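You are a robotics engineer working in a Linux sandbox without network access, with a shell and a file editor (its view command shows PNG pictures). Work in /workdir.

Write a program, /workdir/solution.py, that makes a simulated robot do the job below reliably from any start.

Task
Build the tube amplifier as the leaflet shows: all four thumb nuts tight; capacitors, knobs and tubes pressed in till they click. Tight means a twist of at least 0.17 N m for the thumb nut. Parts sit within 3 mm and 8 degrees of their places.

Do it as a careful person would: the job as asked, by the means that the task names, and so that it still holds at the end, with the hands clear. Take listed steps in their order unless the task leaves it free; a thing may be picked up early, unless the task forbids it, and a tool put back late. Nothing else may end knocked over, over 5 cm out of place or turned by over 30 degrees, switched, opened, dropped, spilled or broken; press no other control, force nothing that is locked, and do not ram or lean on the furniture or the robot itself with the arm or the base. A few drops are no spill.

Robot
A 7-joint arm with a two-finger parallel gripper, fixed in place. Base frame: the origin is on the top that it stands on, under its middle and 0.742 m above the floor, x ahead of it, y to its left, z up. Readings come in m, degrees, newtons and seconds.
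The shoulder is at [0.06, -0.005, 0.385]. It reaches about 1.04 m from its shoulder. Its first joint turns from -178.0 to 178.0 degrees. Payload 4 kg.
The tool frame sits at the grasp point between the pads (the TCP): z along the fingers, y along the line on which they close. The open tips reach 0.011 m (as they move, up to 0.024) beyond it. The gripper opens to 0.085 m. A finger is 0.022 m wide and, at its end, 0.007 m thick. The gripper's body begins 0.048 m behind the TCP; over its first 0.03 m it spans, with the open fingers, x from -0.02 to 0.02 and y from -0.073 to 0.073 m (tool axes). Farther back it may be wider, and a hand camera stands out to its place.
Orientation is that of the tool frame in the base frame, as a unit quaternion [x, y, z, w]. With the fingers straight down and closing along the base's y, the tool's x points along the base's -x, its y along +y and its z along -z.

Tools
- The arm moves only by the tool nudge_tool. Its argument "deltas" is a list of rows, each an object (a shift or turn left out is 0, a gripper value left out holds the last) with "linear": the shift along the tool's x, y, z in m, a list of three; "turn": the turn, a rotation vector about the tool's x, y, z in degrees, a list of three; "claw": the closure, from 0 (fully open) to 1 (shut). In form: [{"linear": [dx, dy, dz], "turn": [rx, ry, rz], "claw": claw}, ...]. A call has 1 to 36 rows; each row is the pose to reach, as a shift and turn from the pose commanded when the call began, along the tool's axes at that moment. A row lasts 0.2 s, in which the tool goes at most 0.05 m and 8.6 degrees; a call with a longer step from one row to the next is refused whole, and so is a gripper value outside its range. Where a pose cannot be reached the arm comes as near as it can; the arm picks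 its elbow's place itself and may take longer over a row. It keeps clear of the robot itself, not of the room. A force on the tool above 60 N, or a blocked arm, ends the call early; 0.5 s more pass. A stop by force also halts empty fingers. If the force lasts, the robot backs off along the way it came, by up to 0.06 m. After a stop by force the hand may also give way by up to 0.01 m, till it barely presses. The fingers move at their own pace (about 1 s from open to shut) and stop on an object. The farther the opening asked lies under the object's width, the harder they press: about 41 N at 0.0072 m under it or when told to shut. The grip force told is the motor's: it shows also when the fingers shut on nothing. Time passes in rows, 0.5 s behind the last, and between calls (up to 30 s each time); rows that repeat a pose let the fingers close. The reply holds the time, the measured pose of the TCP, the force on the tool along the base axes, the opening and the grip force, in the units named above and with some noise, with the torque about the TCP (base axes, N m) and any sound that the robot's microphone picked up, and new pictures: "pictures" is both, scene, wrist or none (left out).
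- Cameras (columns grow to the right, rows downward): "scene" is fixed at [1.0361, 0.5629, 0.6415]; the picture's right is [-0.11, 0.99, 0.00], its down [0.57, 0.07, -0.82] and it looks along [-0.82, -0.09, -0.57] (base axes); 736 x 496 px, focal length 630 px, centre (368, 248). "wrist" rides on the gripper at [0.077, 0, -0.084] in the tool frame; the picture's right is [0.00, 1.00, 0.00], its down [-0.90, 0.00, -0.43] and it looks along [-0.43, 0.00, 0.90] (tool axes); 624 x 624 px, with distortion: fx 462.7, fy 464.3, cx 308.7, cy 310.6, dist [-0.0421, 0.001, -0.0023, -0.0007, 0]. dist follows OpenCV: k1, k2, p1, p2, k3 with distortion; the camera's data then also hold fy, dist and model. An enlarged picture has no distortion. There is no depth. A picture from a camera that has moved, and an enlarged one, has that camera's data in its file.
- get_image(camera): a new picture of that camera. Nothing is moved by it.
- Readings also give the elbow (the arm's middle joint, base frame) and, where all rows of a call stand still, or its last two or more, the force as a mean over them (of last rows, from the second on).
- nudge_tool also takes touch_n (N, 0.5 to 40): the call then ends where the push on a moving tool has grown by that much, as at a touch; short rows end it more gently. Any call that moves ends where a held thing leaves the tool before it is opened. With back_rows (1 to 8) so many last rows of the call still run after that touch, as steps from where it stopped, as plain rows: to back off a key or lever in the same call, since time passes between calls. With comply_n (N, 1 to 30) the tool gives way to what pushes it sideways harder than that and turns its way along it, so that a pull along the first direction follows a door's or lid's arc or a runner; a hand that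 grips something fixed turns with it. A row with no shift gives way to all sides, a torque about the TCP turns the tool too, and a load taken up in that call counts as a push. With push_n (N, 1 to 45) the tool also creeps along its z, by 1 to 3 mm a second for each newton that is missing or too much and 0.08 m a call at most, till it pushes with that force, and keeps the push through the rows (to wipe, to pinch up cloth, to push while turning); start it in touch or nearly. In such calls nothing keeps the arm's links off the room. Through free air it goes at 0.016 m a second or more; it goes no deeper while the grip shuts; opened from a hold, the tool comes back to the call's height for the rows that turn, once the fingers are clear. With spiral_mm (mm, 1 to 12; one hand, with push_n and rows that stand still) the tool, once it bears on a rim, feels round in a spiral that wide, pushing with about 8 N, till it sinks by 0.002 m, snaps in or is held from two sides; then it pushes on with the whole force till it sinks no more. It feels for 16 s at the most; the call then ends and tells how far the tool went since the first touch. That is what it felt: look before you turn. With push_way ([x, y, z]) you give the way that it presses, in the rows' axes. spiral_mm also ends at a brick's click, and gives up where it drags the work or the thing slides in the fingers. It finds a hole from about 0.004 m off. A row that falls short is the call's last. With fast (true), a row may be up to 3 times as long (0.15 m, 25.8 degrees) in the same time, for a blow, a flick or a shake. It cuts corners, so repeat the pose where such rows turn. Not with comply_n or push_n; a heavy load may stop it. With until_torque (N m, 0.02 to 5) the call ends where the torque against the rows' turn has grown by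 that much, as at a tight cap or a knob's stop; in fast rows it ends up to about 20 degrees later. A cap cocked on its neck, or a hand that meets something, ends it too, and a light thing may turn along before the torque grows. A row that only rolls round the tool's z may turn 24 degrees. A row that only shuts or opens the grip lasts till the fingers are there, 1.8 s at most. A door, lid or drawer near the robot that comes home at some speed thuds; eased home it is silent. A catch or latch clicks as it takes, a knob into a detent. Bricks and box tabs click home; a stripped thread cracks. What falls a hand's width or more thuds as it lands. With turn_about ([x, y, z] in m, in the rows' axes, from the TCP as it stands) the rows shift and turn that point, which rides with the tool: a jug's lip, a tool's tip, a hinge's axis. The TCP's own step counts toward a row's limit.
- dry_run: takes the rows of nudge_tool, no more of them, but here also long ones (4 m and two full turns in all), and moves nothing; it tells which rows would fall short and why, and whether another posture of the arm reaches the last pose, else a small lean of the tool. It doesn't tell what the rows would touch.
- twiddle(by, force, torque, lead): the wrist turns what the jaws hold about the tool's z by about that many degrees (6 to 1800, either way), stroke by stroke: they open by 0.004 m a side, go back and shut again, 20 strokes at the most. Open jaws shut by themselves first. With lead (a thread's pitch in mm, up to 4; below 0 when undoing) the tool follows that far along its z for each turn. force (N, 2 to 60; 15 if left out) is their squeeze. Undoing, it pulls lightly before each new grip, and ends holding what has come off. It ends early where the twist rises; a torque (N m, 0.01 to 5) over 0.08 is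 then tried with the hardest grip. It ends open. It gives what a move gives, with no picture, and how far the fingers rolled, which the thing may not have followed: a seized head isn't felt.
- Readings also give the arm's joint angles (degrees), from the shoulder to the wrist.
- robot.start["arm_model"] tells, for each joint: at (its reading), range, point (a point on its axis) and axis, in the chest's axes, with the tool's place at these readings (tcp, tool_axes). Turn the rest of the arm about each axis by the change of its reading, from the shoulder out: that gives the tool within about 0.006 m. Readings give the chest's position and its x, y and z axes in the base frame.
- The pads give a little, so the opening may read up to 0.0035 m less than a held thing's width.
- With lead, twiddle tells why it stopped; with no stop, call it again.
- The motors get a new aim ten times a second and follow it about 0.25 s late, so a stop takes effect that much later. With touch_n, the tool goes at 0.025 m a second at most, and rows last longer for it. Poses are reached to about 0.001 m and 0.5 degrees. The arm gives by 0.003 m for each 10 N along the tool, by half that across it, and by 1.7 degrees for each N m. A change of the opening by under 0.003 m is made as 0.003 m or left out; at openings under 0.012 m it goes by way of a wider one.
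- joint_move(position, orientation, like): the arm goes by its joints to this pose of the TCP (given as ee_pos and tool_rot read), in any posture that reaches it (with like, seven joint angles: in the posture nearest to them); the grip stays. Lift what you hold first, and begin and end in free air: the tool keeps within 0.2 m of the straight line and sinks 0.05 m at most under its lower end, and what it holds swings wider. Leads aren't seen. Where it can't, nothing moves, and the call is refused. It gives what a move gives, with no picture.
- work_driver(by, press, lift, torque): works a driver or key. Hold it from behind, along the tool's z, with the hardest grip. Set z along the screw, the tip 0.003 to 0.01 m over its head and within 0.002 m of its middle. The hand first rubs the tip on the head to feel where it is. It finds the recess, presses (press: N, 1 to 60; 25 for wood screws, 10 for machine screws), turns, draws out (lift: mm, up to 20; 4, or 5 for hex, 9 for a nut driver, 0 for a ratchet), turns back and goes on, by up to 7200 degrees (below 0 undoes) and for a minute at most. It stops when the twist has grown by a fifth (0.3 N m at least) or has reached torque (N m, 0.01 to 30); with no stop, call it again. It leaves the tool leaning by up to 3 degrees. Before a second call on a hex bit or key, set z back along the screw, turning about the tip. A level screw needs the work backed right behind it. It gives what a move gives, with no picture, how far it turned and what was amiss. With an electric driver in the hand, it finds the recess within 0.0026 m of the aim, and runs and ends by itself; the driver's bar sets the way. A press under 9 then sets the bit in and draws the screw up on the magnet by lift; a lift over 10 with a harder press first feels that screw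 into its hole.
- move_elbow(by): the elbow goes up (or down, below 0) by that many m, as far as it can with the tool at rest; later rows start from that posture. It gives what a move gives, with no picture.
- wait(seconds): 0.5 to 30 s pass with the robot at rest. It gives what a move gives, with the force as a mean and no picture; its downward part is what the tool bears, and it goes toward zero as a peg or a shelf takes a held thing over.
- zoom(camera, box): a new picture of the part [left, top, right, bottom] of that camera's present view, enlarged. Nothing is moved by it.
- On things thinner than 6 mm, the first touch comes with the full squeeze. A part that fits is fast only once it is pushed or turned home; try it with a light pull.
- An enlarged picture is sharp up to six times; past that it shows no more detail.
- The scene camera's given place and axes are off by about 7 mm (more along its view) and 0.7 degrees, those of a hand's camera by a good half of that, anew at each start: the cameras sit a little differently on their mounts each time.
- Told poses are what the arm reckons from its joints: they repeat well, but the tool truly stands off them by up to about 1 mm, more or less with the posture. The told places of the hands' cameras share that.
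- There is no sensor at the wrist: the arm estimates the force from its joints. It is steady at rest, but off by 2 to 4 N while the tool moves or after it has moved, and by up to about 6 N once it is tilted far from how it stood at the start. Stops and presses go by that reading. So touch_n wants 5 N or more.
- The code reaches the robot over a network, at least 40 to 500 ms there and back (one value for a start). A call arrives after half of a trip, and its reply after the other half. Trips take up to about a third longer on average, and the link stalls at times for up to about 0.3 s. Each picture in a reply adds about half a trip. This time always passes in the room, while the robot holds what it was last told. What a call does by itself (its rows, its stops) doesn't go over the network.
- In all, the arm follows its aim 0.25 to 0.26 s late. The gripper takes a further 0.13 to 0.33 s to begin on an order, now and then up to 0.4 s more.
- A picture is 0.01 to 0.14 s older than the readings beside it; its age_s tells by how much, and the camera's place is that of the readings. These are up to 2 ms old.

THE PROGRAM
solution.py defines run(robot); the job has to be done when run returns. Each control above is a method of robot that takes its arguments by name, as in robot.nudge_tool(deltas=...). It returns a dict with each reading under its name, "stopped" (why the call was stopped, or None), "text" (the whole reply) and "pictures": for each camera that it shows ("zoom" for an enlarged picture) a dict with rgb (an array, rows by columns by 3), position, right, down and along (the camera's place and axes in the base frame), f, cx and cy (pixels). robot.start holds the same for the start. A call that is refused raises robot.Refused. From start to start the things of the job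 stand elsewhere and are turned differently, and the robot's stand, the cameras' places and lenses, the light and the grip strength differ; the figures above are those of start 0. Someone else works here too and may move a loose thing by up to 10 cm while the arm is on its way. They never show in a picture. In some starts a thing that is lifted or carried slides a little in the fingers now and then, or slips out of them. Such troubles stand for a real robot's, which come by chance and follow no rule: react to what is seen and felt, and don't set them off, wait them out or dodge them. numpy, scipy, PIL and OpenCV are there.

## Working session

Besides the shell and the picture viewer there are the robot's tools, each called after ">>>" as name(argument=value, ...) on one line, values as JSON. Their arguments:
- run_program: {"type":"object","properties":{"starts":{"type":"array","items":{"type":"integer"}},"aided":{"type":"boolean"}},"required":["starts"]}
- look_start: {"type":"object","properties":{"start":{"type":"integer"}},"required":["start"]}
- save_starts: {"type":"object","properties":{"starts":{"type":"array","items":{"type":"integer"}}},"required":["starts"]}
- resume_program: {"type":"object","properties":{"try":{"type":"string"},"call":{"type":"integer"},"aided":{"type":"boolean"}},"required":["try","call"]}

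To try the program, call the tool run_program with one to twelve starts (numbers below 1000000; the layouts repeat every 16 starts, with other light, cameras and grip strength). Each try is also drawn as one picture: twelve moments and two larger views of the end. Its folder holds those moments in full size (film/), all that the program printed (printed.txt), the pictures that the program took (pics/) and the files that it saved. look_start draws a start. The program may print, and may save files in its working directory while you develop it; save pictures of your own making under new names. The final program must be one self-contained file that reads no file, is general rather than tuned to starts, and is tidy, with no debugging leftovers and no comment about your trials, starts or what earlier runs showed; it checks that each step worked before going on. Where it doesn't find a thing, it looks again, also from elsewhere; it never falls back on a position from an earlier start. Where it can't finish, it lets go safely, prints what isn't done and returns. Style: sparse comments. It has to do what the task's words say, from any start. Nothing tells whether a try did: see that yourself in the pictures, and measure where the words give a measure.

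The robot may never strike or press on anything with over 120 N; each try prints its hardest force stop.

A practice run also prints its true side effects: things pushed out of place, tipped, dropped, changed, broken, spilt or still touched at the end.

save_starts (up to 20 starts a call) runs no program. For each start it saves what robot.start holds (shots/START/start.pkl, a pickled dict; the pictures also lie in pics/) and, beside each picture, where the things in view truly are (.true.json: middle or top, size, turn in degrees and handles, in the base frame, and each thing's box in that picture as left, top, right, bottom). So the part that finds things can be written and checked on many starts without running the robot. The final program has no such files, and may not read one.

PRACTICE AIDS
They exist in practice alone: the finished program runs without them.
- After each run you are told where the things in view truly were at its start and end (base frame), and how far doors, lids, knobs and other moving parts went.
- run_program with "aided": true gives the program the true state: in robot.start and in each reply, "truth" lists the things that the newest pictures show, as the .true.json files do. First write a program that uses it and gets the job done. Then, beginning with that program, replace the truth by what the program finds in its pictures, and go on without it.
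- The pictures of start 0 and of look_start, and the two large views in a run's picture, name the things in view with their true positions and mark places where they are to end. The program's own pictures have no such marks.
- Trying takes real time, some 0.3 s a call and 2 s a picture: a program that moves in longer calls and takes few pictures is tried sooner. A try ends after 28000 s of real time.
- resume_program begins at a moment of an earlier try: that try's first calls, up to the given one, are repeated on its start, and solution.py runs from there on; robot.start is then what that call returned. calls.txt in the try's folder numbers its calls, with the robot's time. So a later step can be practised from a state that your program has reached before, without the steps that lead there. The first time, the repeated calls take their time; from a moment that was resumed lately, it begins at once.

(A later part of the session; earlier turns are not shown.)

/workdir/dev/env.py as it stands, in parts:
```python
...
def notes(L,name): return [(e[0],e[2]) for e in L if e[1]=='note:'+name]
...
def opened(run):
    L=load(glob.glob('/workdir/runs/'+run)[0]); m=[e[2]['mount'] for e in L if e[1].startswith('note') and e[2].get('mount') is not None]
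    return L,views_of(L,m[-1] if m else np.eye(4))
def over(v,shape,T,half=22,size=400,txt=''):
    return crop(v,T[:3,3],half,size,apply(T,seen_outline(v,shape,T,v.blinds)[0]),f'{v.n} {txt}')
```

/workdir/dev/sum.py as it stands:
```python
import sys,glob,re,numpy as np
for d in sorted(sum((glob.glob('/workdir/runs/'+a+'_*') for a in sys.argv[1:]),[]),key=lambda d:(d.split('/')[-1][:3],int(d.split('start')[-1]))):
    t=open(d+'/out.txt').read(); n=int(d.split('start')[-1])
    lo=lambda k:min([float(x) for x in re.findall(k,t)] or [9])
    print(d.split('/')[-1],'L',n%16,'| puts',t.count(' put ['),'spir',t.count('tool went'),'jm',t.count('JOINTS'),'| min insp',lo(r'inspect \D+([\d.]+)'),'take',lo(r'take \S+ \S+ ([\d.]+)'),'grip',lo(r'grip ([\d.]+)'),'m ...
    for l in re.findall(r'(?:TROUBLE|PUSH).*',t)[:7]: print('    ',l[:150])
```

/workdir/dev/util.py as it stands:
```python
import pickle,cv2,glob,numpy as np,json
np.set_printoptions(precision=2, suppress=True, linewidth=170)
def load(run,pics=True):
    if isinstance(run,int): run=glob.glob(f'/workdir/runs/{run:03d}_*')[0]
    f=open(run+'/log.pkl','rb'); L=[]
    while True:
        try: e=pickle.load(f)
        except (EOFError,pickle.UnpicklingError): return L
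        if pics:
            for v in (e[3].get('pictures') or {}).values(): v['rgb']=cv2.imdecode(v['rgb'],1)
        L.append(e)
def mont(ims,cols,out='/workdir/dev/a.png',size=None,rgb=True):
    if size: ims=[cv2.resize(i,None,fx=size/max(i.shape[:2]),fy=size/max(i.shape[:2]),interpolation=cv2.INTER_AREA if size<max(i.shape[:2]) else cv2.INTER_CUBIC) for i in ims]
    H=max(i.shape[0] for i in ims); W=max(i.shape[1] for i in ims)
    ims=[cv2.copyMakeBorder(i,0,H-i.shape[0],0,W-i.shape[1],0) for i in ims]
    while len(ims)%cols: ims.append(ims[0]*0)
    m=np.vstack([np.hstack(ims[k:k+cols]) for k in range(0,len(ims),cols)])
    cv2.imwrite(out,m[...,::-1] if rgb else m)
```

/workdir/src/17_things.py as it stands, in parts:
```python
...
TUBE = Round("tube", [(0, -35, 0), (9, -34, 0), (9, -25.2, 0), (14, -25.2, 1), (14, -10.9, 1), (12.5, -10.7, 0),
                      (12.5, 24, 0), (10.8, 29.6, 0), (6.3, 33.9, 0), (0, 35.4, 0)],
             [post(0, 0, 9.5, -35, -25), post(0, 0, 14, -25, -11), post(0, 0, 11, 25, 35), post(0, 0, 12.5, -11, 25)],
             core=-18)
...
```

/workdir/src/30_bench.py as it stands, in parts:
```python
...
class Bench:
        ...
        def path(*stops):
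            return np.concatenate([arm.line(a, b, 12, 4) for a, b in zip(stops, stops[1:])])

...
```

>>> run_program(starts=[349,347,217,214,318,207,316,263,309,276,244,215])

```text
start 349: the program ran to its end; ended at 2177 s after 775 calls; force stops 0; side effects: none; picture: runs/041_start349/film.png
truly, at the start (base frame, m): amplifier plinth middle [0.412, 0.417, 0.039], turned 13.0 degrees; circuit board middle [0.143, 0.427, 0.025], turned 13.0 degrees; cover plate middle [0.672, 0.493, 0.021], turned 13.0 degrees; brass spacer middle [0.101, 0.278, 0.016], turned 13.0 degrees; brass spacer middle [0.149, 0.29, 0.016], turned 13.0 degrees; brass spacer middle [0.338, 0.21, 0.007], turned 68.0 degrees; brass spacer middle [0.464, 0.175, 0.007], turned -60.0 degrees; capacitor middle [0.478, 0.557, 0.011], turned 41.0 degrees; capacitor middle [0.254, 0.538, 0.011], turned -69.0 degrees; thumb nut middle [0.631, 0.299, -0.001], turned -152.0 degrees; thumb nut middle [0.639, 0.357, 0.008], turned 147.0 degrees; thumb nut middle [0.731, 0.192, -0.001], turned 6.0 degrees; thumb nut middle [0.715, 0.326, 0.005], turned -59.0 degrees; amplifier tube middle [0.423, 0.533, 0.016], turned 151.0 degrees; amplifier tube middle [0.616, 0.758, 0.007], turned 101.0 degrees; control knob middle [0.552, 0.224, 0.002], turned -130.0 degrees
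truly, at the end (base frame, m): amplifier plinth middle [0.413, 0.418, 0.039], turned 13.0 degrees; circuit board middle [0.413, 0.419, 0.056], turned 13.0 degrees; cover plate middle [0.413, 0.419, 0.082], turned 13.0 degrees; brass spacer middle [0.509, 0.393, 0.05], turned -24.0 degrees; brass spacer middle [0.487, 0.483, 0.05], turned -19.0 degrees; thumb nut middle [0.509, 0.393, 0.073], turned 138.0 degrees; thumb nut middle [0.317, 0.443, 0.073], turned 170.0 degrees; thumb nut middle [0.488, 0.483, 0.073], turned 36.0 degrees; thumb nut middle [0.337, 0.354, 0.073], turned 48.0 degrees; amplifier tube middle [0.463, 0.447, 0.094], turned -56.0 degrees; amplifier tube middle [0.356, 0.422, 0.094], turned 51.0 degrees; control knob middle [0.421, 0.384, 0.077], turned -52.0 degrees; control knob middle [0.465, 0.394, 0.077], turned 34.0 degrees; control knob middle [0.377, 0.374, 0.077], turned 68.0 degrees; project board middle [0.41, 0.428, 0.004], turned 13.0 degrees; amplifier leaflet middle [0.35, 0.685, 0.126], turned 13.0 degrees

start 347: the program ran to its end; ended at 2145 s after 810 calls; force stops 0; side effects: none; picture: runs/041_start347/film.png
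truly, at the start (base frame, m): amplifier plinth middle [0.262, 0.495, 0.04], turned 32.0 degrees; circuit board middle [0.004, 0.419, 0.026], turned 32.0 degrees; cover plate middle [0.484, 0.649, 0.021], turned 32.0 degrees; brass spacer middle [0.011, 0.264, 0.017], turned 32.0 degrees; brass spacer middle [0.053, 0.29, 0.017], turned 32.0 degrees; brass spacer middle [0.173, 0.349, 0.017], turned -163.0 degrees; brass spacer middle [0.335, 0.226, 0.008], turned -87.0 degrees; capacitor middle [0.152, 0.391, 0.012], turned -82.0 degrees; capacitor middle [0.153, 0.546, 0.012], turned 61.0 degrees; thumb nut middle [0.515, 0.373, 0.0], turned 152.0 degrees; thumb nut middle [0.721, 0.584, 0.0], turned -166.0 degrees; thumb nut middle [0.645, 0.573, 0.009], turned -58.0 degrees; thumb nut middle [0.595, 0.48, 0.0], turned 136.0 degrees; amplifier tube middle [0.297, 0.673, 0.016], turned 66.0 degrees; amplifier tube middle [0.35, 0.812, 0.007], turned -23.0 degrees; control knob middle [0.214, 0.314, 0.011], turned 84.0 degrees
truly, at the end (base frame, m): amplifier plinth middle [0.262, 0.495, 0.04], turned 32.0 degrees; circuit board middle [0.262, 0.496, 0.057], turned 32.0 degrees; cover plate middle [0.262, 0.496, 0.083], turned 32.0 degrees; brass spacer middle [0.211, 0.411, 0.05], turned 20.0 degrees; brass spacer middle [0.361, 0.503, 0.05], turned 3.0 degrees; brass spacer middle [0.313, 0.581, 0.05], turned -176.0 degrees; thumb nut middle [0.163, 0.489, 0.073], turned -178.0 degrees; thumb nut middle [0.211, 0.41, 0.073], turned -153.0 degrees; thumb nut middle [0.361, 0.502, 0.073], turned -52.0 degrees; thumb nut middle [0.313, 0.581, 0.073], turned 144.0 degrees; amplifier tube middle [0.301, 0.539, 0.095], turned 3.0 degrees; amplifier tube middle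 [0.207, 0.481, 0.095], turned -21.0 degrees; control knob middle [0.281, 0.466, 0.077], turned 137.0 degrees; control knob middle [0.319, 0.489, 0.077], turned 128.0 degrees; control knob middle [0.243, 0.442, 0.077], turned -162.0 degrees; project board middle [0.257, 0.504, 0.005], turned 32.0 degrees

start 217: the program ran to its end; ended at 2103 s after 773 calls; force stops 0; side effects: none; picture: runs/041_start217/film.png
truly, at the start (base frame, m): amplifier plinth middle [0.222, 0.518, 0.045], turned 34.0 degrees; circuit board middle [-0.034, 0.433, 0.032], turned 34.0 degrees; cover plate middle [0.438, 0.68, 0.027], turned 34.0 degrees; brass spacer middle [-0.022, 0.279, 0.023], turned 34.0 degrees; brass spacer middle [0.02, 0.306, 0.023], turned 34.0 degrees; brass spacer middle [0.151, 0.268, 0.006], turned 35.0 degrees; brass spacer middle [0.252, 0.385, 0.023], turned 136.0 degrees; capacitor middle [0.031, 0.562, 0.018], turned -116.0 degrees; capacitor middle [0.138, 0.608, 0.018], turned -33.0 degrees; thumb nut middle [0.469, 0.422, 0.006], turned -163.0 degrees; thumb nut middle [0.519, 0.478, 0.006], turned 65.0 degrees; thumb nut middle [0.603, 0.601, 0.015], turned -65.0 degrees; thumb nut middle [0.485, 0.562, 0.015], turned 91.0 degrees; amplifier tube middle [0.17, 0.654, 0.022], turned -164.0 degrees; amplifier tube middle [0.365, 0.763, 0.046], turned 34.0 degrees; control knob middle [0.362, 0.411, 0.008], turned 114.0 degrees
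truly, at the end (base frame, m): amplifier plinth middle [0.222, 0.518, 0.045], turned 33.0 degrees; circuit board middle [0.222, 0.519, 0.062], turned 33.0 degrees; cover plate middle [0.222, 0.519, 0.088], turned 34.0 degrees; brass spacer middle [0.321, 0.529, 0.056], turned 41.0 degrees; brass spacer middle [0.27, 0.605, 0.056], turned 26.0 degrees; brass spacer middle [0.174, 0.43, 0.056], turned -24.0 degrees; thumb nut middle [0.27, 0.605, 0.079], turned -151.0 degrees; thumb nut middle [0.321, 0.528, 0.079], turned 98.0 degrees; thumb nut middle [0.174, 0.431, 0.079], turned -60.0 degrees; thumb nut middle [0.123, 0.508, 0.079], turned 61.0 degrees; amplifier tube middle [0.167, 0.502, 0.1], turned -145.0 degrees; amplifier tube middle [0.259, 0.563, 0.1], turned 36.0 degrees; control knob middle [0.242, 0.489, 0.083], turned 115.0 degrees; control knob middle [0.28, 0.514, 0.083], turned 4.0 degrees; control knob middle [0.204, 0.464, 0.083], turned -84.0 degrees; project board middle [0.216, 0.526, 0.011], turned 34.0 degrees

start 214: the program ran to its end; ended at 2188 s after 786 calls; force stops 0; side effects: none; picture: runs/041_start214/film.png
truly, at the start (base frame, m): amplifier plinth middle [0.493, 0.274, 0.044], turned -5.0 degrees; circuit board middle [0.239, 0.364, 0.03], turned -5.0 degrees; cover plate middle [0.763, 0.267, 0.026], turned -5.0 degrees; brass spacer middle [0.154, 0.235, 0.021], turned -5.0 degrees; brass spacer middle [0.204, 0.231, 0.021], turned -5.0 degrees; brass spacer middle [0.369, 0.072, 0.012], turned -41.0 degrees; brass spacer middle [0.34, 0.095, 0.012], turned -2.0 degrees; capacitor middle [0.538, 0.384, 0.016], turned -149.0 degrees; capacitor middle [0.635, 0.402, 0.016], turned -123.0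 degrees; thumb nut middle [0.641, 0.156, 0.013], turned -28.0 degrees; thumb nut middle [0.711, 0.004, 0.004], turned -95.0 degrees; thumb nut middle [0.732, 0.108, 0.013], turned -4.0 degrees; thumb nut middle [0.879, 0.12, 0.013], turned 113.0 degrees; amplifier tube middle [0.687, 0.384, 0.045], turned -5.0 degrees; amplifier tube middle [0.769, 0.417, 0.02], turned 2.0 degrees; control knob middle [0.354, 0.116, 0.009], turned 179.0 degrees
truly, at the end (base frame, m): amplifier plinth middle [0.493, 0.273, 0.044], turned -4.0 degrees; circuit board middle [0.494, 0.273, 0.061], turned -5.0 degrees; cover plate middle [0.493, 0.274, 0.087], turned -4.0 degrees; brass spacer middle [0.577, 0.221, 0.055], turned -42.0 degrees; brass spacer middle [0.585, 0.312, 0.055], turned -32.0 degrees; thumb nut middle [0.585, 0.312, 0.078], turned -21.0 degrees; thumb nut middle [0.409, 0.326, 0.077], turned -95.0 degrees; thumb nut middle [0.578, 0.221, 0.078], turned 28.0 degrees; thumb nut middle [0.402, 0.234, 0.078], turned 131.0 degrees; amplifier tube middle [0.55, 0.285, 0.099], turned -6.0 degrees; amplifier tube middle [0.441, 0.294, 0.099], turned 105.0 degrees; control knob middle [0.446, 0.241, 0.082], turned -22.0 degrees; control knob middle [0.491, 0.238, 0.082], turned -174.0 degrees; control knob middle [0.536, 0.234, 0.082], turned -96.0 degrees; project board middle [0.494, 0.284, 0.009], turned -5.0 degrees; amplifier leaflet middle [0.515, 0.548, 0.131], turned -5.0 degrees

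start 318: the program ran to its end; ended at 2101 s after 714 calls; force stops 0; side effects: none; picture: runs/041_start318/film.png
truly, at the start (base frame, m): amplifier plinth middle [0.366, 0.422, 0.043], turned -167.0 degrees; circuit board middle [0.077, 0.424, 0.029], turned 12.0 degrees; cover plate middle [0.607, 0.482, 0.025], turned 12.0 degrees; brass spacer middle [0.033, 0.276, 0.02], turned 12.0 degrees; brass spacer middle [0.082, 0.286, 0.02], turned 12.0 degrees; brass spacer middle [0.376, 0.249, 0.011], turned 31.0 degrees; brass spacer middle [0.334, 0.215, 0.011], turned -10.0 degrees; capacitor middle [0.315, 0.53, 0.015], turned 109.0 degrees; capacitor middle [0.348, 0.544, 0.017], turned 12.0 degrees; thumb nut middle [0.572, 0.301, 0.009], turned -100.0 degrees; thumb nut middle [0.591, 0.372, 0.012], turned 12.0 degrees; thumb nut middle [0.682, 0.323, 0.009], turned -122.0 degrees; thumb nut middle [0.621, 0.297, 0.003], turned 94.0 degrees; amplifier tube middle [0.403, 0.566, 0.019], turned -112.0 degrees; amplifier tube middle [0.558, 0.625, 0.019], turned -171.0 degrees; control knob middle [0.441, 0.226, 0.006], turned 140.0 degrees
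truly, at the end (base frame, m): amplifier plinth middle [0.366, 0.422, 0.043], turned -167.0 degrees; circuit board middle [0.366, 0.423, 0.06], turned 13.0 degrees; cover plate middle [0.366, 0.422, 0.086], turned 13.0 degrees; brass spacer middle [0.291, 0.357, 0.053], turned -14.0 degrees; brass spacer middle [0.463, 0.398, 0.053], turned -24.0 degrees; brass spacer middle [0.442, 0.488, 0.053], turned -14.0 degrees; thumb nut middle [0.291, 0.357, 0.076], turned 15.0 degrees; thumb nut middle [0.27, 0.447, 0.076], turned -9.0 degrees; thumb nut middle [0.462, 0.397, 0.076], turned 12.0 degrees; thumb nut middle [0.441, 0.487, 0.076], turned 42.0 degrees; amplifier tube middle [0.415, 0.451, 0.098], turned -6.0 degrees; amplifier tube middle [0.308, 0.426, 0.098], turned 140.0 degrees; control knob middle [0.418, 0.398, 0.081], turned 110.0 degrees; control knob middle [0.33, 0.377, 0.081], turned 46.0 degrees; control knob middle [0.374, 0.388, 0.081], turned 66.0 degrees; project board middle [0.344, 0.421, 0.008], turned 12.0 degrees

start 207: the program ran to its end; ended at 1915 s after 726 calls; force stops 0; side effects: none; picture: runs/041_start207/film.png
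truly, at the start (base frame, m): amplifier plinth middle [0.45, 0.268, 0.042], turned 0.0 degrees; circuit board middle [0.206, 0.389, 0.029], turned -3.0 degrees; cover plate middle [0.733, 0.31, 0.024], turned -3.0 degrees; brass spacer middle [0.125, 0.258, 0.02], turned -3.0 degrees; brass spacer middle [0.175, 0.256, 0.02], turned -3.0 degrees; brass spacer middle [0.245, 0.173, 0.02], turned 116.0 degrees; brass spacer middle [0.275, 0.251, 0.02], turned -3.0 degrees; capacitor middle [0.398, 0.462, 0.015], turned -111.0 degrees; capacitor middle [0.602, 0.409, 0.015], turned 179.0 degrees; thumb nut middle [0.627, 0.069, 0.003], turned -33.0 degrees; thumb nut middle [0.846, 0.159, 0.012], turned -42.0 degrees; thumb nut middle [0.773, 0.137, 0.009], turned 175.0 degrees; thumb nut middle [0.73, 0.152, 0.012], turned 96.0 degrees; amplifier tube middle [0.548, 0.445, 0.019], turned 69.0 degrees; amplifier tube middle [0.723, 0.421, 0.043], turned -3.0 degrees; control knob middle [0.467, 0.095, 0.005], turned 157.0 degrees
truly, at the end (base frame, m): amplifier plinth middle [0.45, 0.268, 0.042], turned 0.0 degrees; circuit board middle [0.45, 0.269, 0.059], turned 0.0 degrees; cover plate middle [0.45, 0.269, 0.085], turned 0.0 degrees; brass spacer middle [0.537, 0.222, 0.053], turned -47.0 degrees; brass spacer middle [0.538, 0.314, 0.053], turned -38.0 degrees; brass spacer middle [0.361, 0.223, 0.053], turned 109.0 degrees; thumb nut middle [0.538, 0.314, 0.076], turned -23.0 degrees; thumb nut middle [0.537, 0.222, 0.076], turned 3.0 degrees; thumb nut middle [0.361, 0.223, 0.076], turned -67.0 degrees; thumb nut middle [0.362, 0.315, 0.076], turned 66.0 degrees; amplifier tube middle [0.396, 0.285, 0.097], turned 109.0 degrees; amplifier tube middle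 [0.506, 0.285, 0.097], turned -10.0 degrees; control knob middle [0.45, 0.233, 0.08], turned -130.0 degrees; control knob middle [0.405, 0.233, 0.08], turned -159.0 degrees; control knob middle [0.495, 0.233, 0.08], turned -147.0 degrees; project board middle [0.463, 0.318, 0.008], turned -3.0 degrees

start 316: the program ran to its end; ended at 2235 s after 805 calls; force stops 0; side effects: none; picture: runs/041_start316/film.png
truly, at the start (base frame, m): amplifier plinth middle [0.427, 0.361, 0.044], turned 9.0 degrees; circuit board middle [0.159, 0.391, 0.03], turned 9.0 degrees; cover plate middle [0.691, 0.418, 0.026], turned 9.0 degrees; brass spacer middle [0.106, 0.246, 0.021], turned 9.0 degrees; brass spacer middle [0.155, 0.254, 0.021], turned 9.0 degrees; brass spacer middle [0.293, 0.284, 0.021], turned 22.0 degrees; brass spacer middle [0.404, 0.114, 0.012], turned 136.0 degrees; capacitor middle [0.269, 0.484, 0.016], turned 175.0 degrees; capacitor middle [0.463, 0.471, 0.016], turned -49.0 degrees; thumb nut middle [0.636, 0.141, 0.004], turned 30.0 degrees; thumb nut middle [0.765, 0.226, 0.004], turned 168.0 degrees; thumb nut middle [0.786, 0.3, 0.013], turned -112.0 degrees; thumb nut middle [0.706, 0.193, 0.004], turned -106.0 degrees; amplifier tube middle [0.548, 0.519, 0.021], turned -166.0 degrees; amplifier tube middle [0.713, 0.588, 0.017], turned 58.0 degrees; control knob middle [0.33, 0.233, 0.016], turned -33.0 degrees
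truly, at the end (base frame, m): amplifier plinth middle [0.427, 0.361, 0.044], turned 9.0 degrees; circuit board middle [0.427, 0.361, 0.061], turned 9.0 degrees; cover plate middle [0.427, 0.361, 0.087], turned 9.0 degrees; thumb nut middle [0.333, 0.394, 0.078], turned 23.0 degrees; thumb nut middle [0.347, 0.303, 0.078], turned 139.0 degrees; thumb nut middle [0.521, 0.329, 0.078], turned -121.0 degrees; thumb nut middle [0.507, 0.42, 0.078], turned -130.0 degrees; amplifier tube middle [0.479, 0.385, 0.099], turned 79.0 degrees; amplifier tube middle [0.37, 0.368, 0.099], turned -143.0 degrees; control knob middle [0.477, 0.332, 0.082], turned -75.0 degrees; control knob middle [0.388, 0.319, 0.082], turned 164.0 degrees; control knob middle [0.432, 0.325, 0.082], turned 66.0 degrees; project board middle [0.425, 0.372, 0.009], turned 9.0 degrees; amplifier leaflet middle [0.385, 0.633, 0.131], turned 9.0 degrees

start 263: the program ran to its end; ended at 1948 s after 737 calls; force stops 0; side effects: none; picture: runs/041_start263/film.png
truly, at the start (base frame, m): amplifier plinth middle [0.447, 0.222, 0.041], turned -12.0 degrees; circuit board middle [0.206, 0.344, 0.027], turned -12.0 degrees; cover plate middle [0.714, 0.182, 0.023], turned -12.0 degrees; brass spacer middle [0.134, 0.119, 0.009], turned -154.0 degrees; brass spacer middle [0.154, 0.217, 0.018], turned -12.0 degrees; brass spacer middle [0.242, 0.038, 0.009], turned 125.0 degrees; brass spacer middle [0.463, 0.074, 0.018], turned -1.0 degrees; capacitor middle [0.415, 0.359, 0.013], turned 158.0 degrees; capacitor middle [0.366, 0.354, 0.013], turned 133.0 degrees; thumb nut middle [0.616, 0.055, 0.01], turned -178.0 degrees; thumb nut middle [0.612, -0.006, 0.001],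 turned -16.0 degrees; thumb nut middle [0.761, 0.046, 0.01], turned 80.0 degrees; thumb nut middle [0.715, -0.004, 0.001], turned 61.0 degrees; amplifier tube middle [0.607, 0.292, 0.017], turned 153.0 degrees; amplifier tube middle [0.828, 0.402, 0.008], turned 32.0 degrees; control knob middle [0.398, 0.007, 0.004], turned 8.0 degrees
truly, at the end (base frame, m): amplifier plinth middle [0.447, 0.222, 0.041], turned -12.0 degrees; circuit board middle [0.448, 0.222, 0.058], turned -12.0 degrees; cover plate middle [0.447, 0.222, 0.084], turned -12.0 degrees; brass spacer middle [0.352, 0.196, 0.051], turned -71.0 degrees; brass spacer middle [0.543, 0.249, 0.051], turned -28.0 degrees; brass spacer middle [0.524, 0.159, 0.051], turned 132.0 degrees; thumb nut middle [0.351, 0.195, 0.075], turned -111.0 degrees; thumb nut middle [0.543, 0.249, 0.074], turned -65.0 degrees; thumb nut middle [0.37, 0.285, 0.074], turned 100.0 degrees; thumb nut middle [0.523, 0.159, 0.074], turned -5.0 degrees; amplifier tube middle [0.505, 0.226, 0.096], turned 37.0 degrees; amplifier tube middle [0.397, 0.249, 0.096], turned -92.0 degrees; control knob middle [0.484, 0.177, 0.079], turned -11.0 degrees; control knob middle [0.44, 0.186, 0.079], turned -132.0 degrees; control knob middle [0.396, 0.196, 0.079], turned -67.0 degrees; project board middle [0.449, 0.232, 0.006], turned -12.0 degrees

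start 309: the program ran to its end; ended at 1915 s after 735 calls; force stops 0; side effects: none; picture: runs/041_start309/film.png
truly, at the start (base frame, m): amplifier plinth middle [0.421, 0.419, 0.039], turned 12.0 degrees; circuit board middle [0.152, 0.435, 0.025], turned 12.0 degrees; cover plate middle [0.682, 0.488, 0.021], turned 12.0 degrees; brass spacer middle [0.106, 0.288, 0.016], turned 12.0 degrees; brass spacer middle [0.155, 0.298, 0.016], turned 12.0 degrees; brass spacer middle [0.357, 0.135, 0.007], turned -52.0 degrees; brass spacer middle [0.545, 0.325, 0.016], turned -160.0 degrees; capacitor middle [0.34, 0.535, 0.011], turned 28.0 degrees; capacitor middle [0.393, 0.559, 0.011], turned -165.0 degrees; thumb nut middle [0.604, 0.318, 0.008], turned 127.0 degrees; thumb nut middle [0.832, 0.368, 0.008], turned 39.0 degrees; thumb nut middle [0.671, 0.225, -0.001], turned 144.0 degrees; thumb nut middle [0.695, 0.303, -0.001], turned 152.0 degrees; amplifier tube middle [0.49, 0.553, 0.015], turned -174.0 degrees; amplifier tube middle [0.646, 0.593, 0.04], turned 12.0 degrees; control knob middle [0.449, 0.211, 0.002], turned 71.0 degrees
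truly, at the end (base frame, m): amplifier plinth middle [0.421, 0.421, 0.039], turned 12.0 degrees; circuit board middle [0.421, 0.422, 0.056], turned 12.0 degrees; cover plate middle [0.421, 0.422, 0.082], turned 13.0 degrees; brass spacer middle [0.345, 0.357, 0.05], turned -15.0 degrees; brass spacer middle [0.517, 0.395, 0.05], turned -26.0 degrees; brass spacer middle [0.497, 0.484, 0.05], turned -14.0 degrees; thumb nut middle [0.325, 0.447, 0.072], turned 103.0 degrees; thumb nut middle [0.345, 0.357, 0.073], turned 50.0 degrees; thumb nut middle [0.517, 0.395, 0.073], turned -172.0 degrees; thumb nut middle [0.497, 0.485, 0.073], turned 104.0 degrees; amplifier tube middle [0.364, 0.426, 0.094], turned 134.0 degrees; amplifier tube middle [0.472, 0.449, 0.094], turned 19.0 degrees; control knob middle [0.429, 0.387, 0.077], turned 140.0 degrees; control knob middle [0.473, 0.396, 0.077], turned 26.0 degrees; control knob middle [0.385, 0.377, 0.077], turned -7.0 degrees; project board middle [0.419, 0.429, 0.004], turned 12.0 degrees

start 276: the program ran to its end; ended at 2198 s after 789 calls; force stops 0; side effects: none; picture: runs/041_start276/film.png
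truly, at the start (base frame, m): amplifier plinth middle [0.48, 0.198, 0.039], turned -13.0 degrees; circuit board middle [0.242, 0.324, 0.025], turned -13.0 degrees; cover plate middle [0.747, 0.154, 0.021], turned -13.0 degrees; brass spacer middle [0.139, 0.208, 0.016], turned -13.0 degrees; brass spacer middle [0.188, 0.197, 0.016], turned -13.0 degrees; brass spacer middle [0.281, 0.069, 0.007], turned 79.0 degrees; brass spacer middle [0.43, -0.022, 0.007], turned 10.0 degrees; capacitor middle [0.441, 0.349, 0.011], turned 99.0 degrees; capacitor middle [0.608, 0.305, 0.011], turned -135.0 degrees; thumb nut middle [0.624, -0.031, -0.001], turned 37.0 degrees; thumb nut middle [0.732, 0.003, 0.008], turned -62.0 degrees; thumb nut middle [0.712, -0.1, -0.001], turned -107.0 degrees; thumb nut middle [0.668, 0.013, 0.008], turned 166.0 degrees; amplifier tube middle [0.554, 0.305, 0.016], turned -52.0 degrees; amplifier tube middle [0.78, 0.298, 0.016], turned 152.0 degrees; control knob middle [0.55, 0.019, 0.006], turned 111.0 degrees
truly, at the end (base frame, m): amplifier plinth middle [0.481, 0.198, 0.039], turned -13.0 degrees; circuit board middle [0.482, 0.199, 0.056], turned -13.0 degrees; cover plate middle [0.482, 0.198, 0.082], turned -13.0 degrees; brass spacer middle [0.557, 0.135, 0.05], turned -15.0 degrees; brass spacer middle [0.385, 0.172, 0.05], turned 95.0 degrees; thumb nut middle [0.385, 0.173, 0.073], turned 58.0 degrees; thumb nut middle [0.577, 0.224, 0.073], turned -44.0 degrees; thumb nut middle [0.405, 0.263, 0.073], turned -78.0 degrees; thumb nut middle [0.557, 0.134, 0.073], turned 174.0 degrees; amplifier tube middle [0.539, 0.202, 0.094], turned 35.0 degrees; amplifier tube middle [0.432, 0.227, 0.094], turned 117.0 degrees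; control knob middle [0.43, 0.174, 0.077], turned -123.0 degrees; control knob middle [0.518, 0.154, 0.077], turned -159.0 degrees; control knob middle [0.474, 0.164, 0.077], turned -144.0 degrees; project board middle [0.483, 0.208, 0.004], turned -13.0 degrees; amplifier leaflet middle [0.54, 0.466, 0.126], turned -13.0 degrees

start 244: the program ran to its end; ended at 1952 s after 739 calls; force stops 0; side effects: none; picture: runs/041_start244/film.png
truly, at the start (base frame, m): amplifier plinth middle [0.48, 0.198, 0.039], turned -13.0 degrees; circuit board middle [0.242, 0.324, 0.025], turned -13.0 degrees; cover plate middle [0.747, 0.154, 0.021], turned -13.0 degrees; brass spacer middle [0.139, 0.208, 0.016], turned -13.0 degrees; brass spacer middle [0.188, 0.197, 0.016], turned -13.0 degrees; brass spacer middle [0.281, 0.069, 0.007], turned 79.0 degrees; brass spacer middle [0.43, -0.022, 0.007], turned 10.0 degrees; capacitor middle [0.441, 0.349, 0.011], turned 99.0 degrees; capacitor middle [0.608, 0.305, 0.011], turned -135.0 degrees; thumb nut middle [0.624, -0.031, -0.001], turned 37.0 degrees; thumb nut middle [0.732, 0.003, 0.008], turned -62.0 degrees; thumb nut middle [0.712, -0.1, -0.001], turned -107.0 degrees; thumb nut middle [0.668, 0.013, 0.008], turned 166.0 degrees; amplifier tube middle [0.554, 0.305, 0.016], turned -52.0 degrees; amplifier tube middle [0.78, 0.298, 0.016], turned 152.0 degrees; control knob middle [0.55, 0.019, 0.006], turned 111.0 degrees
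truly, at the end (base frame, m): amplifier plinth middle [0.48, 0.198, 0.039], turned -13.0 degrees; circuit board middle [0.481, 0.197, 0.056], turned -13.0 degrees; cover plate middle [0.48, 0.197, 0.082], turned -13.0 degrees; brass spacer middle [0.576, 0.223, 0.05], turned -39.0 degrees; brass spacer middle [0.556, 0.133, 0.05], turned 40.0 degrees; thumb nut middle [0.384, 0.172, 0.073], turned 48.0 degrees; thumb nut middle [0.404, 0.262, 0.073], turned -40.0 degrees; thumb nut middle [0.556, 0.133, 0.073], turned -89.0 degrees; thumb nut middle [0.576, 0.223, 0.073], turned 173.0 degrees; amplifier tube middle [0.538, 0.2, 0.094], turned 35.0 degrees; amplifier tube middle [0.431, 0.224, 0.094], turned 128.0 degrees; control knob middle [0.429, 0.172, 0.077], turned -121.0 degrees; control knob middle [0.517, 0.152, 0.077], turned -153.0 degrees; control knob middle [0.473, 0.162, 0.077], turned -137.0 degrees; project board middle [0.482, 0.208, 0.004], turned -13.0 degrees; amplifier leaflet middle [0.54, 0.466, 0.126], turned -13.0 degrees

start 215: the program ran to its end; ended at 1967 s after 739 calls; force stops 0; side effects: none; picture: runs/041_start215/film.png
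truly, at the start (base frame, m): amplifier plinth middle [0.447, 0.222, 0.041], turned -12.0 degrees; circuit board middle [0.206, 0.344, 0.027], turned -12.0 degrees; cover plate middle [0.714, 0.182, 0.023], turned -12.0 degrees; brass spacer middle [0.134, 0.119, 0.009], turned -154.0 degrees; brass spacer middle [0.154, 0.217, 0.018], turned -12.0 degrees; brass spacer middle [0.242, 0.038, 0.009], turned 125.0 degrees; brass spacer middle [0.463, 0.074, 0.018], turned -1.0 degrees; capacitor middle [0.415, 0.359, 0.013], turned 158.0 degrees; capacitor middle [0.366, 0.354, 0.013], turned 133.0 degrees; thumb nut middle [0.616, 0.055, 0.01], turned -178.0 degrees; thumb nut middle [0.612, -0.006, 0.001], turned -16.0 degrees; thumb nut middle [0.761, 0.046, 0.01], turned 80.0 degrees; thumb nut middle [0.715, -0.004, 0.001], turned 61.0 degrees; amplifier tube middle [0.607, 0.292, 0.017], turned 153.0 degrees; amplifier tube middle [0.828, 0.402, 0.008], turned 32.0 degrees; control knob middle [0.398, 0.007, 0.004], turned 8.0 degrees
truly, at the end (base frame, m): amplifier plinth middle [0.447, 0.222, 0.041], turned -12.0 degrees; circuit board middle [0.447, 0.222, 0.058], turned -12.0 degrees; cover plate middle [0.447, 0.222, 0.084], turned -12.0 degrees; brass spacer middle [0.352, 0.195, 0.051], turned -71.0 degrees; brass spacer middle [0.542, 0.25, 0.051], turned -27.0 degrees; brass spacer middle [0.524, 0.16, 0.051], turned 129.0 degrees; thumb nut middle [0.524, 0.159, 0.074], turned 135.0 degrees; thumb nut middle [0.542, 0.25, 0.074], turned -45.0 degrees; thumb nut middle [0.37, 0.285, 0.074], turned 75.0 degrees; thumb nut middle [0.351, 0.195, 0.074], turned 10.0 degrees; amplifier tube middle [0.504, 0.227, 0.096], turned 40.0 degrees; amplifier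 tube middle [0.397, 0.249, 0.096], turned -103.0 degrees; control knob middle [0.484, 0.178, 0.079], turned -31.0 degrees; control knob middle [0.44, 0.187, 0.079], turned -129.0 degrees; control knob middle [0.396, 0.196, 0.079], turned -58.0 degrees; project board middle [0.449, 0.232, 0.006], turned -12.0 degrees
```

```bash
cd /workdir; python3 dev/sum.py 041 | cut -c1-150; cat runs/041*/rss.txt | tr '\n' ';'; echo; cat dev/lean.py | head -30
```

```text
041_start207 L 15 | puts 4 spir 0 jm 3 | min insp 0.51 take 0.74 grip 0.73 mark 0.79 seat 0.7 | The amplifier is built.
041_start214 L 6 | puts 4 spir 2 jm 4 | min insp 0.02 take 0.54 grip 0.75 mark 0.78 seat 0.73 | The amplifier is built.
     TROUBLE 516 thumb nut: the arm stopped on its way (stopped in row 9: the held thing left the tool; the commanded pose is now the measured one)
     TROUBLE 724 tube: the tube is not where it was
041_start215 L 7 | puts 4 spir 0 jm 2 | min insp 0.41 take 0.74 grip 0.75 mark 0.78 seat 0.72 | The amplifier is built.
041_start217 L 9 | puts 3 spir 2 jm 11 | min insp 0.05 take 0.0 grip 0.8 mark 0.75 seat 0.67 | The amplifier is built.
     TROUBLE 167 capacitor: the capacitor is not where it was
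041_start244 L 4 | puts 4 spir 0 jm 2 | min insp 0.37 take 0.76 grip 0.73 mark 0.79 seat 0.71 | The amplifier is built.
041_start263 L 7 | puts 4 spir 0 jm 0 | min insp 0.4 take 0.74 grip 0.7 mark 0.78 seat 0.72 | The amplifier is built.
041_start276 L 4 | puts 4 spir 11 jm 3 | min insp 0.1 take 0.73 grip 0.69 mark 0.78 seat 0.67 | The amplifier is built.
     TROUBLE 250 spacer: the arm stopped on its way (stopped in row 10: the held thing left the tool; the commanded pose is now the measured one)
041_start309 L 5 | puts 2 spir 2 jm 5 | min insp 0.04 take 0.65 grip 0.74 mark 0.79 seat 0.51 | The amplifier is built.
     TROUBLE 115 capacitor: the fingers have missed the capacitor
041_start316 L 12 | puts 6 spir 1 jm 2 | min insp 0.04 take 0.15 grip 0.73 mark 0.8 seat 0.7 | The amplifier is built.
     TROUBLE 524 thumb nut: the thumb nut is not where it was
041_start318 L 14 | puts 3 spir 1 jm 6 | min insp 0.49 take 0.74 grip 0.71 mark 0.78 seat 0.7 | The amplifier is built.
041_start347 L 11 | puts 6 spir 1 jm 10 | min insp 0.45 take 0.67 grip 0.68 mark 0.86 seat 0.69 | The amplifier is built.
     PUSH tube 0 False None [40. -4.9 -0.7] [39.8 -4.3 0.] 738
     PUSH tube 85 False None [33.8 6.1 0.6] [34.4 6.2 0.] 749
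041_start349 L 13 | puts 2 spir 3 jm 3 | min insp 0.04 take 0.17 grip 0.8 mark 0.76 seat 0.68 | The amplifier is built.
     TROUBLE 143 capacitor: the capacitor is not where it was
     PUSH tube 85 False None [19.5 -35.7 2.9] [18.4 -35.5 0.] 693
     PUSH tube 85 False None [4. 24.1 0.2] [3.4 24.8 0.] 704
     PUSH tube 85 False None [17.8 -35.7 -1.1] [17.7 -35.9 0.] 715
     PUSH tube 0 False None [26.4 -30.2 -0.1] [26.1 -30.3 0.] 726
     PUSH tube 85 False None [17.2 -36.5 -0.7] [17.6 -35.9 0.] 737
210 MB 108 s;208 MB 138 s;220 MB 128 s;211 MB 123 s;212 MB 135 s;211 MB 129 s;213 MB 144 s;217 MB 113 s;209 MB 141 s;212 MB 124 s;259 MB 262 s;220 MB 317 s;
import sys; sys.path.insert(0,'dev')
from util import *
import re,collections
for run in sorted(glob.glob(f'runs/{sys.argv[1]}_*')):
    L=load(run,False); H=collections.Counter(); F=0; tw=[]
    for e in L:
        t=e[3].get('text','')
        if 'leant' in t or 'blocked' in t: print('  !',e[0],e[1],[l for l in t.split('\n') if 'leant' in l or 'blocked' in l or 'joint an' in l])
        if e[3].get('heard'): H[re.sub(r'[\d.]+','',e[3]['heard'])[:40]]+=1
        if 'ft_force' in e[3]: F=max(F,np.linalg.norm(e[3]['ft_force']))
        if e[1]=='twiddle':
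            s=e[3]['stopped'] or ''; tw.append('T' if 'torque asked' in s else ''.join(re.findall(r'at about ([\d.]+) N m',s)) or s[:30] or '-')
    print(run[5:],round(F),dict(H),' '.join(tw))
```

```bash
cd /workdir; python3 dev/lean.py 041 | cut -c1-170; grep -n -B12 "seat 0.51" runs/041_start309/out.txt | cut -c1-170; echo; grep -n -i "==\|spiral\|felt\|feel" runs/041_start276/out.txt | grep -i -B1 "spiral\|felt\|feel" | sed 's/ T \[[^]]*\]//' | cut -c1-260
```

```text
041_start207 29 {'snap': 7} - - T - - T - - T - - T
041_start214 29 {'snap': 7, 'thud': 1} - - T - - T - - T - - T
041_start215 29 {'snap': 7} - - T - - T - - T - - T
041_start217 29 {'snap': 7} - - T - - T - - T - - T
041_start244 30 {'snap': 7} - - T - - T - - T - - T
041_start263 30 {'snap': 7} - - T - - T - - T - - T
041_start276 23 {'snap': 7} - - T - - T - - T - - T
041_start309 28 {'snap': 7} - - T - - T - - T - - T
041_start316 30 {'snap': 7} - - T - - T - - T - - T
041_start318 28 {'snap': 7} - - T - - T - - T - - T
041_start347 30 {'snap': 7} - - T - - T - - T - - T
041_start349 29 {'snap': 7} - - T - - T - - T - - T
198- > [0.2 0.1 -0.5] F [-3.2 -3.5 19.5] T [0.03, 0.11, 0.02] 0.0 heard: snap
199- seat 0.76 [-0.4 -0.3 -0.1] 0.4 home 
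200-== tube (55, 16) t 1788.1
201-STATE 2 call 662
202-inspect tube 0.59 [256.3 115.1 37.4] t0 h-11.7 up 1 
203- take -20 2.1 0.76 [-0.08 0.]  lag [-0.1 0. -0.6] gap 24.9 41.5 [0.3 -1.4 0.3]
204- grip 0.84 [-0.6 0.2 0.7] [0.1 -0.6 0.1] 
205- grip 0.88 [0.3 -0.2 -0.7] [-0.6 0.1 -0.2] 
206- mark 0.99 [0.44 0.82] 12.0 0.44
207- lag [0.1 -0.1 0.2]  > [0. 1.2 0.9] F [-1.4 1.5 0.3] T [0.08, -0.45, -0.06] 24.9 stopped in row 12: touch
208- lag [0.3 0.1 -0.4]  > [0.2 -0. 0.8] F [-0.3 0.7 1.3] T [-0.06, -0.3, -0.05] 0.0 stopped in row 17: touch
209- > [0.3 1. -0.2] F [-2.9 -5.2 18.8] T [0.07, 0.18, -0.1] 0.0 heard: snap
210: seat 0.51 [-0.2 0.7 -0.7] 3.0 home 
```

```bash
cd /workdir; export OMP_NUM_THREADS=1; grep -n "spir" dev/sum.py | cut -c1-200; cat > /tmp/v.py <<'EOF'
import sys; sys.path.insert(0,'dev')
from fake import *
import builtins; P=builtins.print
for run in sorted(glob.glob('runs/041*')):
  L=load(run,False); lab=''; prev=None
  for e in L:
    if e[1]=='note:state': lab=e[2]['label']
    if 'spiral_mm' in e[2]:
        d=1000*(np.array(e[3]['ee_pos'])-prev['ee_pos']); P(run[14:],lab,e[0],e[2]['spiral_mm'],d.round(1),round(e[3]['time']-prev['time'],1),(e[3]['stopped'] or e[3]['text'].split('\n')[-1])[:70])
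    if 'ee_pos' in e[3]: prev=e[3]
L,V=opened('041_start309'); n,k=notes(L,'after')[-2]; ks=[i for i in V if i<=n][-2:]
cv2.imwrite('/tmp/a.png',np.hstack([over(V[i],TUBE,k['T'],45,450) for i in ks])[...,::-1])
EOF
python3 /tmp/v.py
```

```text
5:    print(d.split('/')[-1],'L',n%16,'| puts',t.count(' put ['),'spir',t.count('tool went'),'jm',t.count('JOINTS'),'| min insp',lo(r'inspect \D+([\d.]+)'),'take',lo(r'take \S+ \S+ ([\d.]+)'),'grip',l
214 12 283 2 [-0.1 -0.2  0. ] 17.4 chest axes: [[1.0, 0.0, 0.0001], [0.0, 1.0, 0.0], [-0.0001, 0.0, 1.0]]
214 12 286 3 [  0.5   1.7 -28.3] 8.8 stopped in row 2: it sank and bears again, or is held from two sides; 
217 14 240 2 [ -0.8  -0.9 -28.5] 7.9 stopped in row 2: it sank and bears again, or is held from two sides; 
217 11 357 2 [  0.    0.5 -28.4] 4.6 stopped in row 2: it sank and bears again, or is held from two sides; 
276 17 71 2 [-0.8 -0.3 -2.2] 17.3 chest axes: [[1.0, 0.0, 0.0001], [0.0, 1.0, 0.0], [-0.0001, 0.0, 1.0]]
276 17 74 3 [ 1.6  0.7 -0.7] 17.3 chest axes: [[1.0, 0.0, 0.0001], [0.0, 1.0, 0.0], [-0.0001, 0.0, 1.0]]
276 17 77 4 [-0.1 -0.5 -1.8] 17.1 chest axes: [[1.0, 0.0, 0.0001], [0.0, 1.0, 0.0001], [-0.0001, -0.0001
276 15 188 2 [ 0.7  0.5 -2.9] 17.4 chest axes: [[1.0, 0.0, 0.0001], [0.0, 1.0, 0.0001], [-0.0001, -0.0001
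276 14 227 2 [ -1.1   0.  -28.4] 17.2 stopped in row 2: it sank and bears again, or is held from two sides; 
276 seek260 287 2 [ -0.5  -1.2 -28.2] 13.2 stopped in row 2: it sank and bears again, or is held from two sides; 
276 12 319 2 [ -0.6   0.5 -28.6] 13.6 stopped in row 2: it sank and bears again, or is held from two sides; 
276 11 356 2 [  0.8  -3.1 -12. ] 5.7 stopped in row 2: it sank and bears again, or is held from two sides; 
276 11 359 3 [  1.5  -0.3 -28.6] 7.6 stopped in row 2: it sank and bears again, or is held from two sides; 
276 5 587 2 [-1.3  0.4 -9.5] 4.7 stopped in row 2: it sank and bears again, or is held from two sides; 
276 1 774 2 [ 0.4 -1.4 -9.1] 3.9 stopped in row 2: it sank and bears again, or is held from two sides; 
309 13 262 2 [ 0.   0.9 -0.1] 17.1 chest axes: [[1.0, 0.0, 0.0002], [0.0, 1.0, 0.0002], [-0.0002, -0.0002
309 13 265 3 [ -0.2  -1.7 -27.8] 10.0 stopped in row 2: it sank and bears again, or is held from two sides; 
316 12 281 2 [ -0.9   1.  -28.5] 6.2 stopped in row 2: it sank and bears again, or is held from two sides; 
318 17 72 2 [ -1.   -0.1 -31.5] 19.2 chest axes: [[1.0, 0.0, 0.0001], [0.0, 1.0, 0.0001], [-0.0001, -0.0001
347 14 225 2 [ -0.8  -0.6 -28.2] 18.8 chest axes: [[1.0, 0.0, 0.0], [0.0, 1.0, 0.0001], [0.0, -0.0001, 1.0]]
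349 14 241 2 [  0.    0.1 -28.3] 18.7 chest axes: [[1.0, 0.0, 0.0001], [0.0, 1.0, 0.0001], [-0.0001, -0.0001
349 13 273 2 [  0.3   0.4 -28.7] 18.8 chest axes: [[1.0, 0.0, 0.0002], [0.0, 1.0, 0.0001], [-0.0002, -0.0001
349 1 760 2 [ 1.2 -1.1 -9.6] 4.3 stopped in row 2: it sank and bears again, or is held from two sides; 
```

View /tmp/a.png

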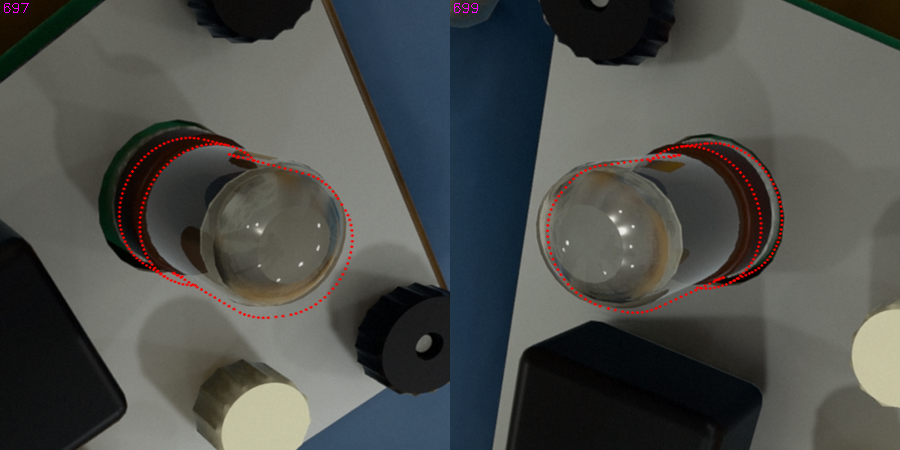

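```bash
cd /workdir; export OMP_NUM_THREADS=1; sed 's/JOINTS[^]]*]//g; s/ T \[[^]]*\]//' runs/041_start276/out.txt | sed -n '/^touch/,/== capacitor/p' | cut -c1-150; grep -h "^ grip\|^ mark" runs/041_start276/out.txt | sed -n 5,22p | tr '\n' '|' | cut -c1-900; echo; grep -ho "touch -*[0-9.]*$\|mount .*" runs/041*/out.txt | cut -c1-30 | paste - - 
```

```text
touch -0.2
mount [-0.4 1.75 0.88] 0.8797840241384787
== circuit board (0, 0) t 102.6
STATE 17 call 43
studs 0.93 [0.23 -0.52 -0.] 
inspect circuit board 0.98 [-259.9 59.4 0.] t0 h-0.0
 take 0 0.5 1.0 [-0.45 -0.13]  lag [-0.4 0. -0.2] gap 26.0 29.0 [-2.2 0.6 -1.5]
 grip 0.99 [0.1 0. 0.2] [0.2 0. 0.] 
 grip 0.99 [-0. -0. 0.] [0. -0. 0.] 
 lag [-0.2 -0.1 -0.4]  > [0.2 -0.2 5.7] F [-0.2 -1.7 -2.5] 26.0 stopped in row 32: touch
 > [-0.6 -0.5 3.5] F [0.8 -1.5 4.2] 26.0 the tool went since the first touch: [-0.0005, -0.0008, -0.0017]
 > [-1.5 -0.7 3.3] F [2.7 0.7 1.9] 26.0 stopped in row 7: touch
 > [0.1 -0. 2.6] F [-2. -2.8 6.2] 26.0 the tool went since the first touch: [0.0017, 0.0005, -0.0011]
 > [0.2 -0. 2.6] F [-0.9 -2.4 1.3] 26.0 stopped in row 9: touch
 > [0.1 -0.5 0.8] F [-2.9 7.3 7.4] 26.0 the tool went since the first touch: [-0.0004, -0.0012, -0.0014]
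 > [0.4 -0.7 0.8] F [-1.1 -0.3 2.7] 26.0 stopped in row 10: touch
 seat 0.94 [0.5 -1. -0.2] 0.1 home 
== capacitor (21, 43) t 223.8
 grip 0.97 [-0.1 0. -0.4] [-0.1 0.1 0.] | grip 0.94 [0.3 -0. -0.3] [0.2 0.3 -0.1] | mark 0.99 [0.39 -0.6] 0.0 0.5| grip 1.0 [-0.1 0. -0.2] [-0. 1. 0.] | grip 0.96 [-0.3 0.1 -0.1] [-0.5 0. 0.3] | grip 0.96 [-0. 0. 0.] [-0. 0. 0.] | mark 1.0 [0.67 -0.14] 0.0 0.5| grip 1.0 [-0.1 0. 0.4] [0.1 0. 0.] | grip 1.0 [-0.1 0. 0.2] [-0.1 0.1 0.] | mark 0.92 [0.07 0.21] 0.0 0.5| grip 1.0 [-0.5 0. 0.2] [-0.2 0.2 0.] | grip 0.96 [-0.3 0. 0.2] [-0. -0.2 0.] | grip 0.97 [-0.1 0. 0.2] [0. 0.3 -0.] | mark 0.98 [0.67 0.55] 0.0 0.5| grip 0.96 [-0.1 0. -0.4] [0.1 0.2 -0.1] | grip 0.95 [0.1 -0. -0.1] [-0. -0.3 0.] | mark 0.88 [0.66 0.45] 0.0 0.5| grip 0.9 [-0.7 0.1 1.9] [0. 3.9 -0.] |

touch -0.3	mount [-0.71 2.43 -3.43] 0.863
touch -0.5	mount [-6.58 2.29 -3.35] 0.937
touch -1.1	mount [-0.09 -0.84 2.96] 0.903
touch -0.4	mount [-4.35 5.51 0.59] 0.9358
touch -0.2	mount [2.09 5.3 -7.12] 0.92231
touch -0.7	mount [-2.53 -0.11 -7.11] 0.93
touch -0.2	mount [-0.4 1.75 0.88] 0.87978
touch -0.4	mount [-1.67 -1.63 0.17] 0.914
touch -0.1	mount [-1.47 -2.04 -6.74] 0.94
touch 0.1	mount [-1.16 -1.58 -2.09] 0.94
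touch -0.1	mount [0.82 -3.41 2.06] 0.9501
touch -0.3	mount [2.35 0.17 3.14] 0.85270
```

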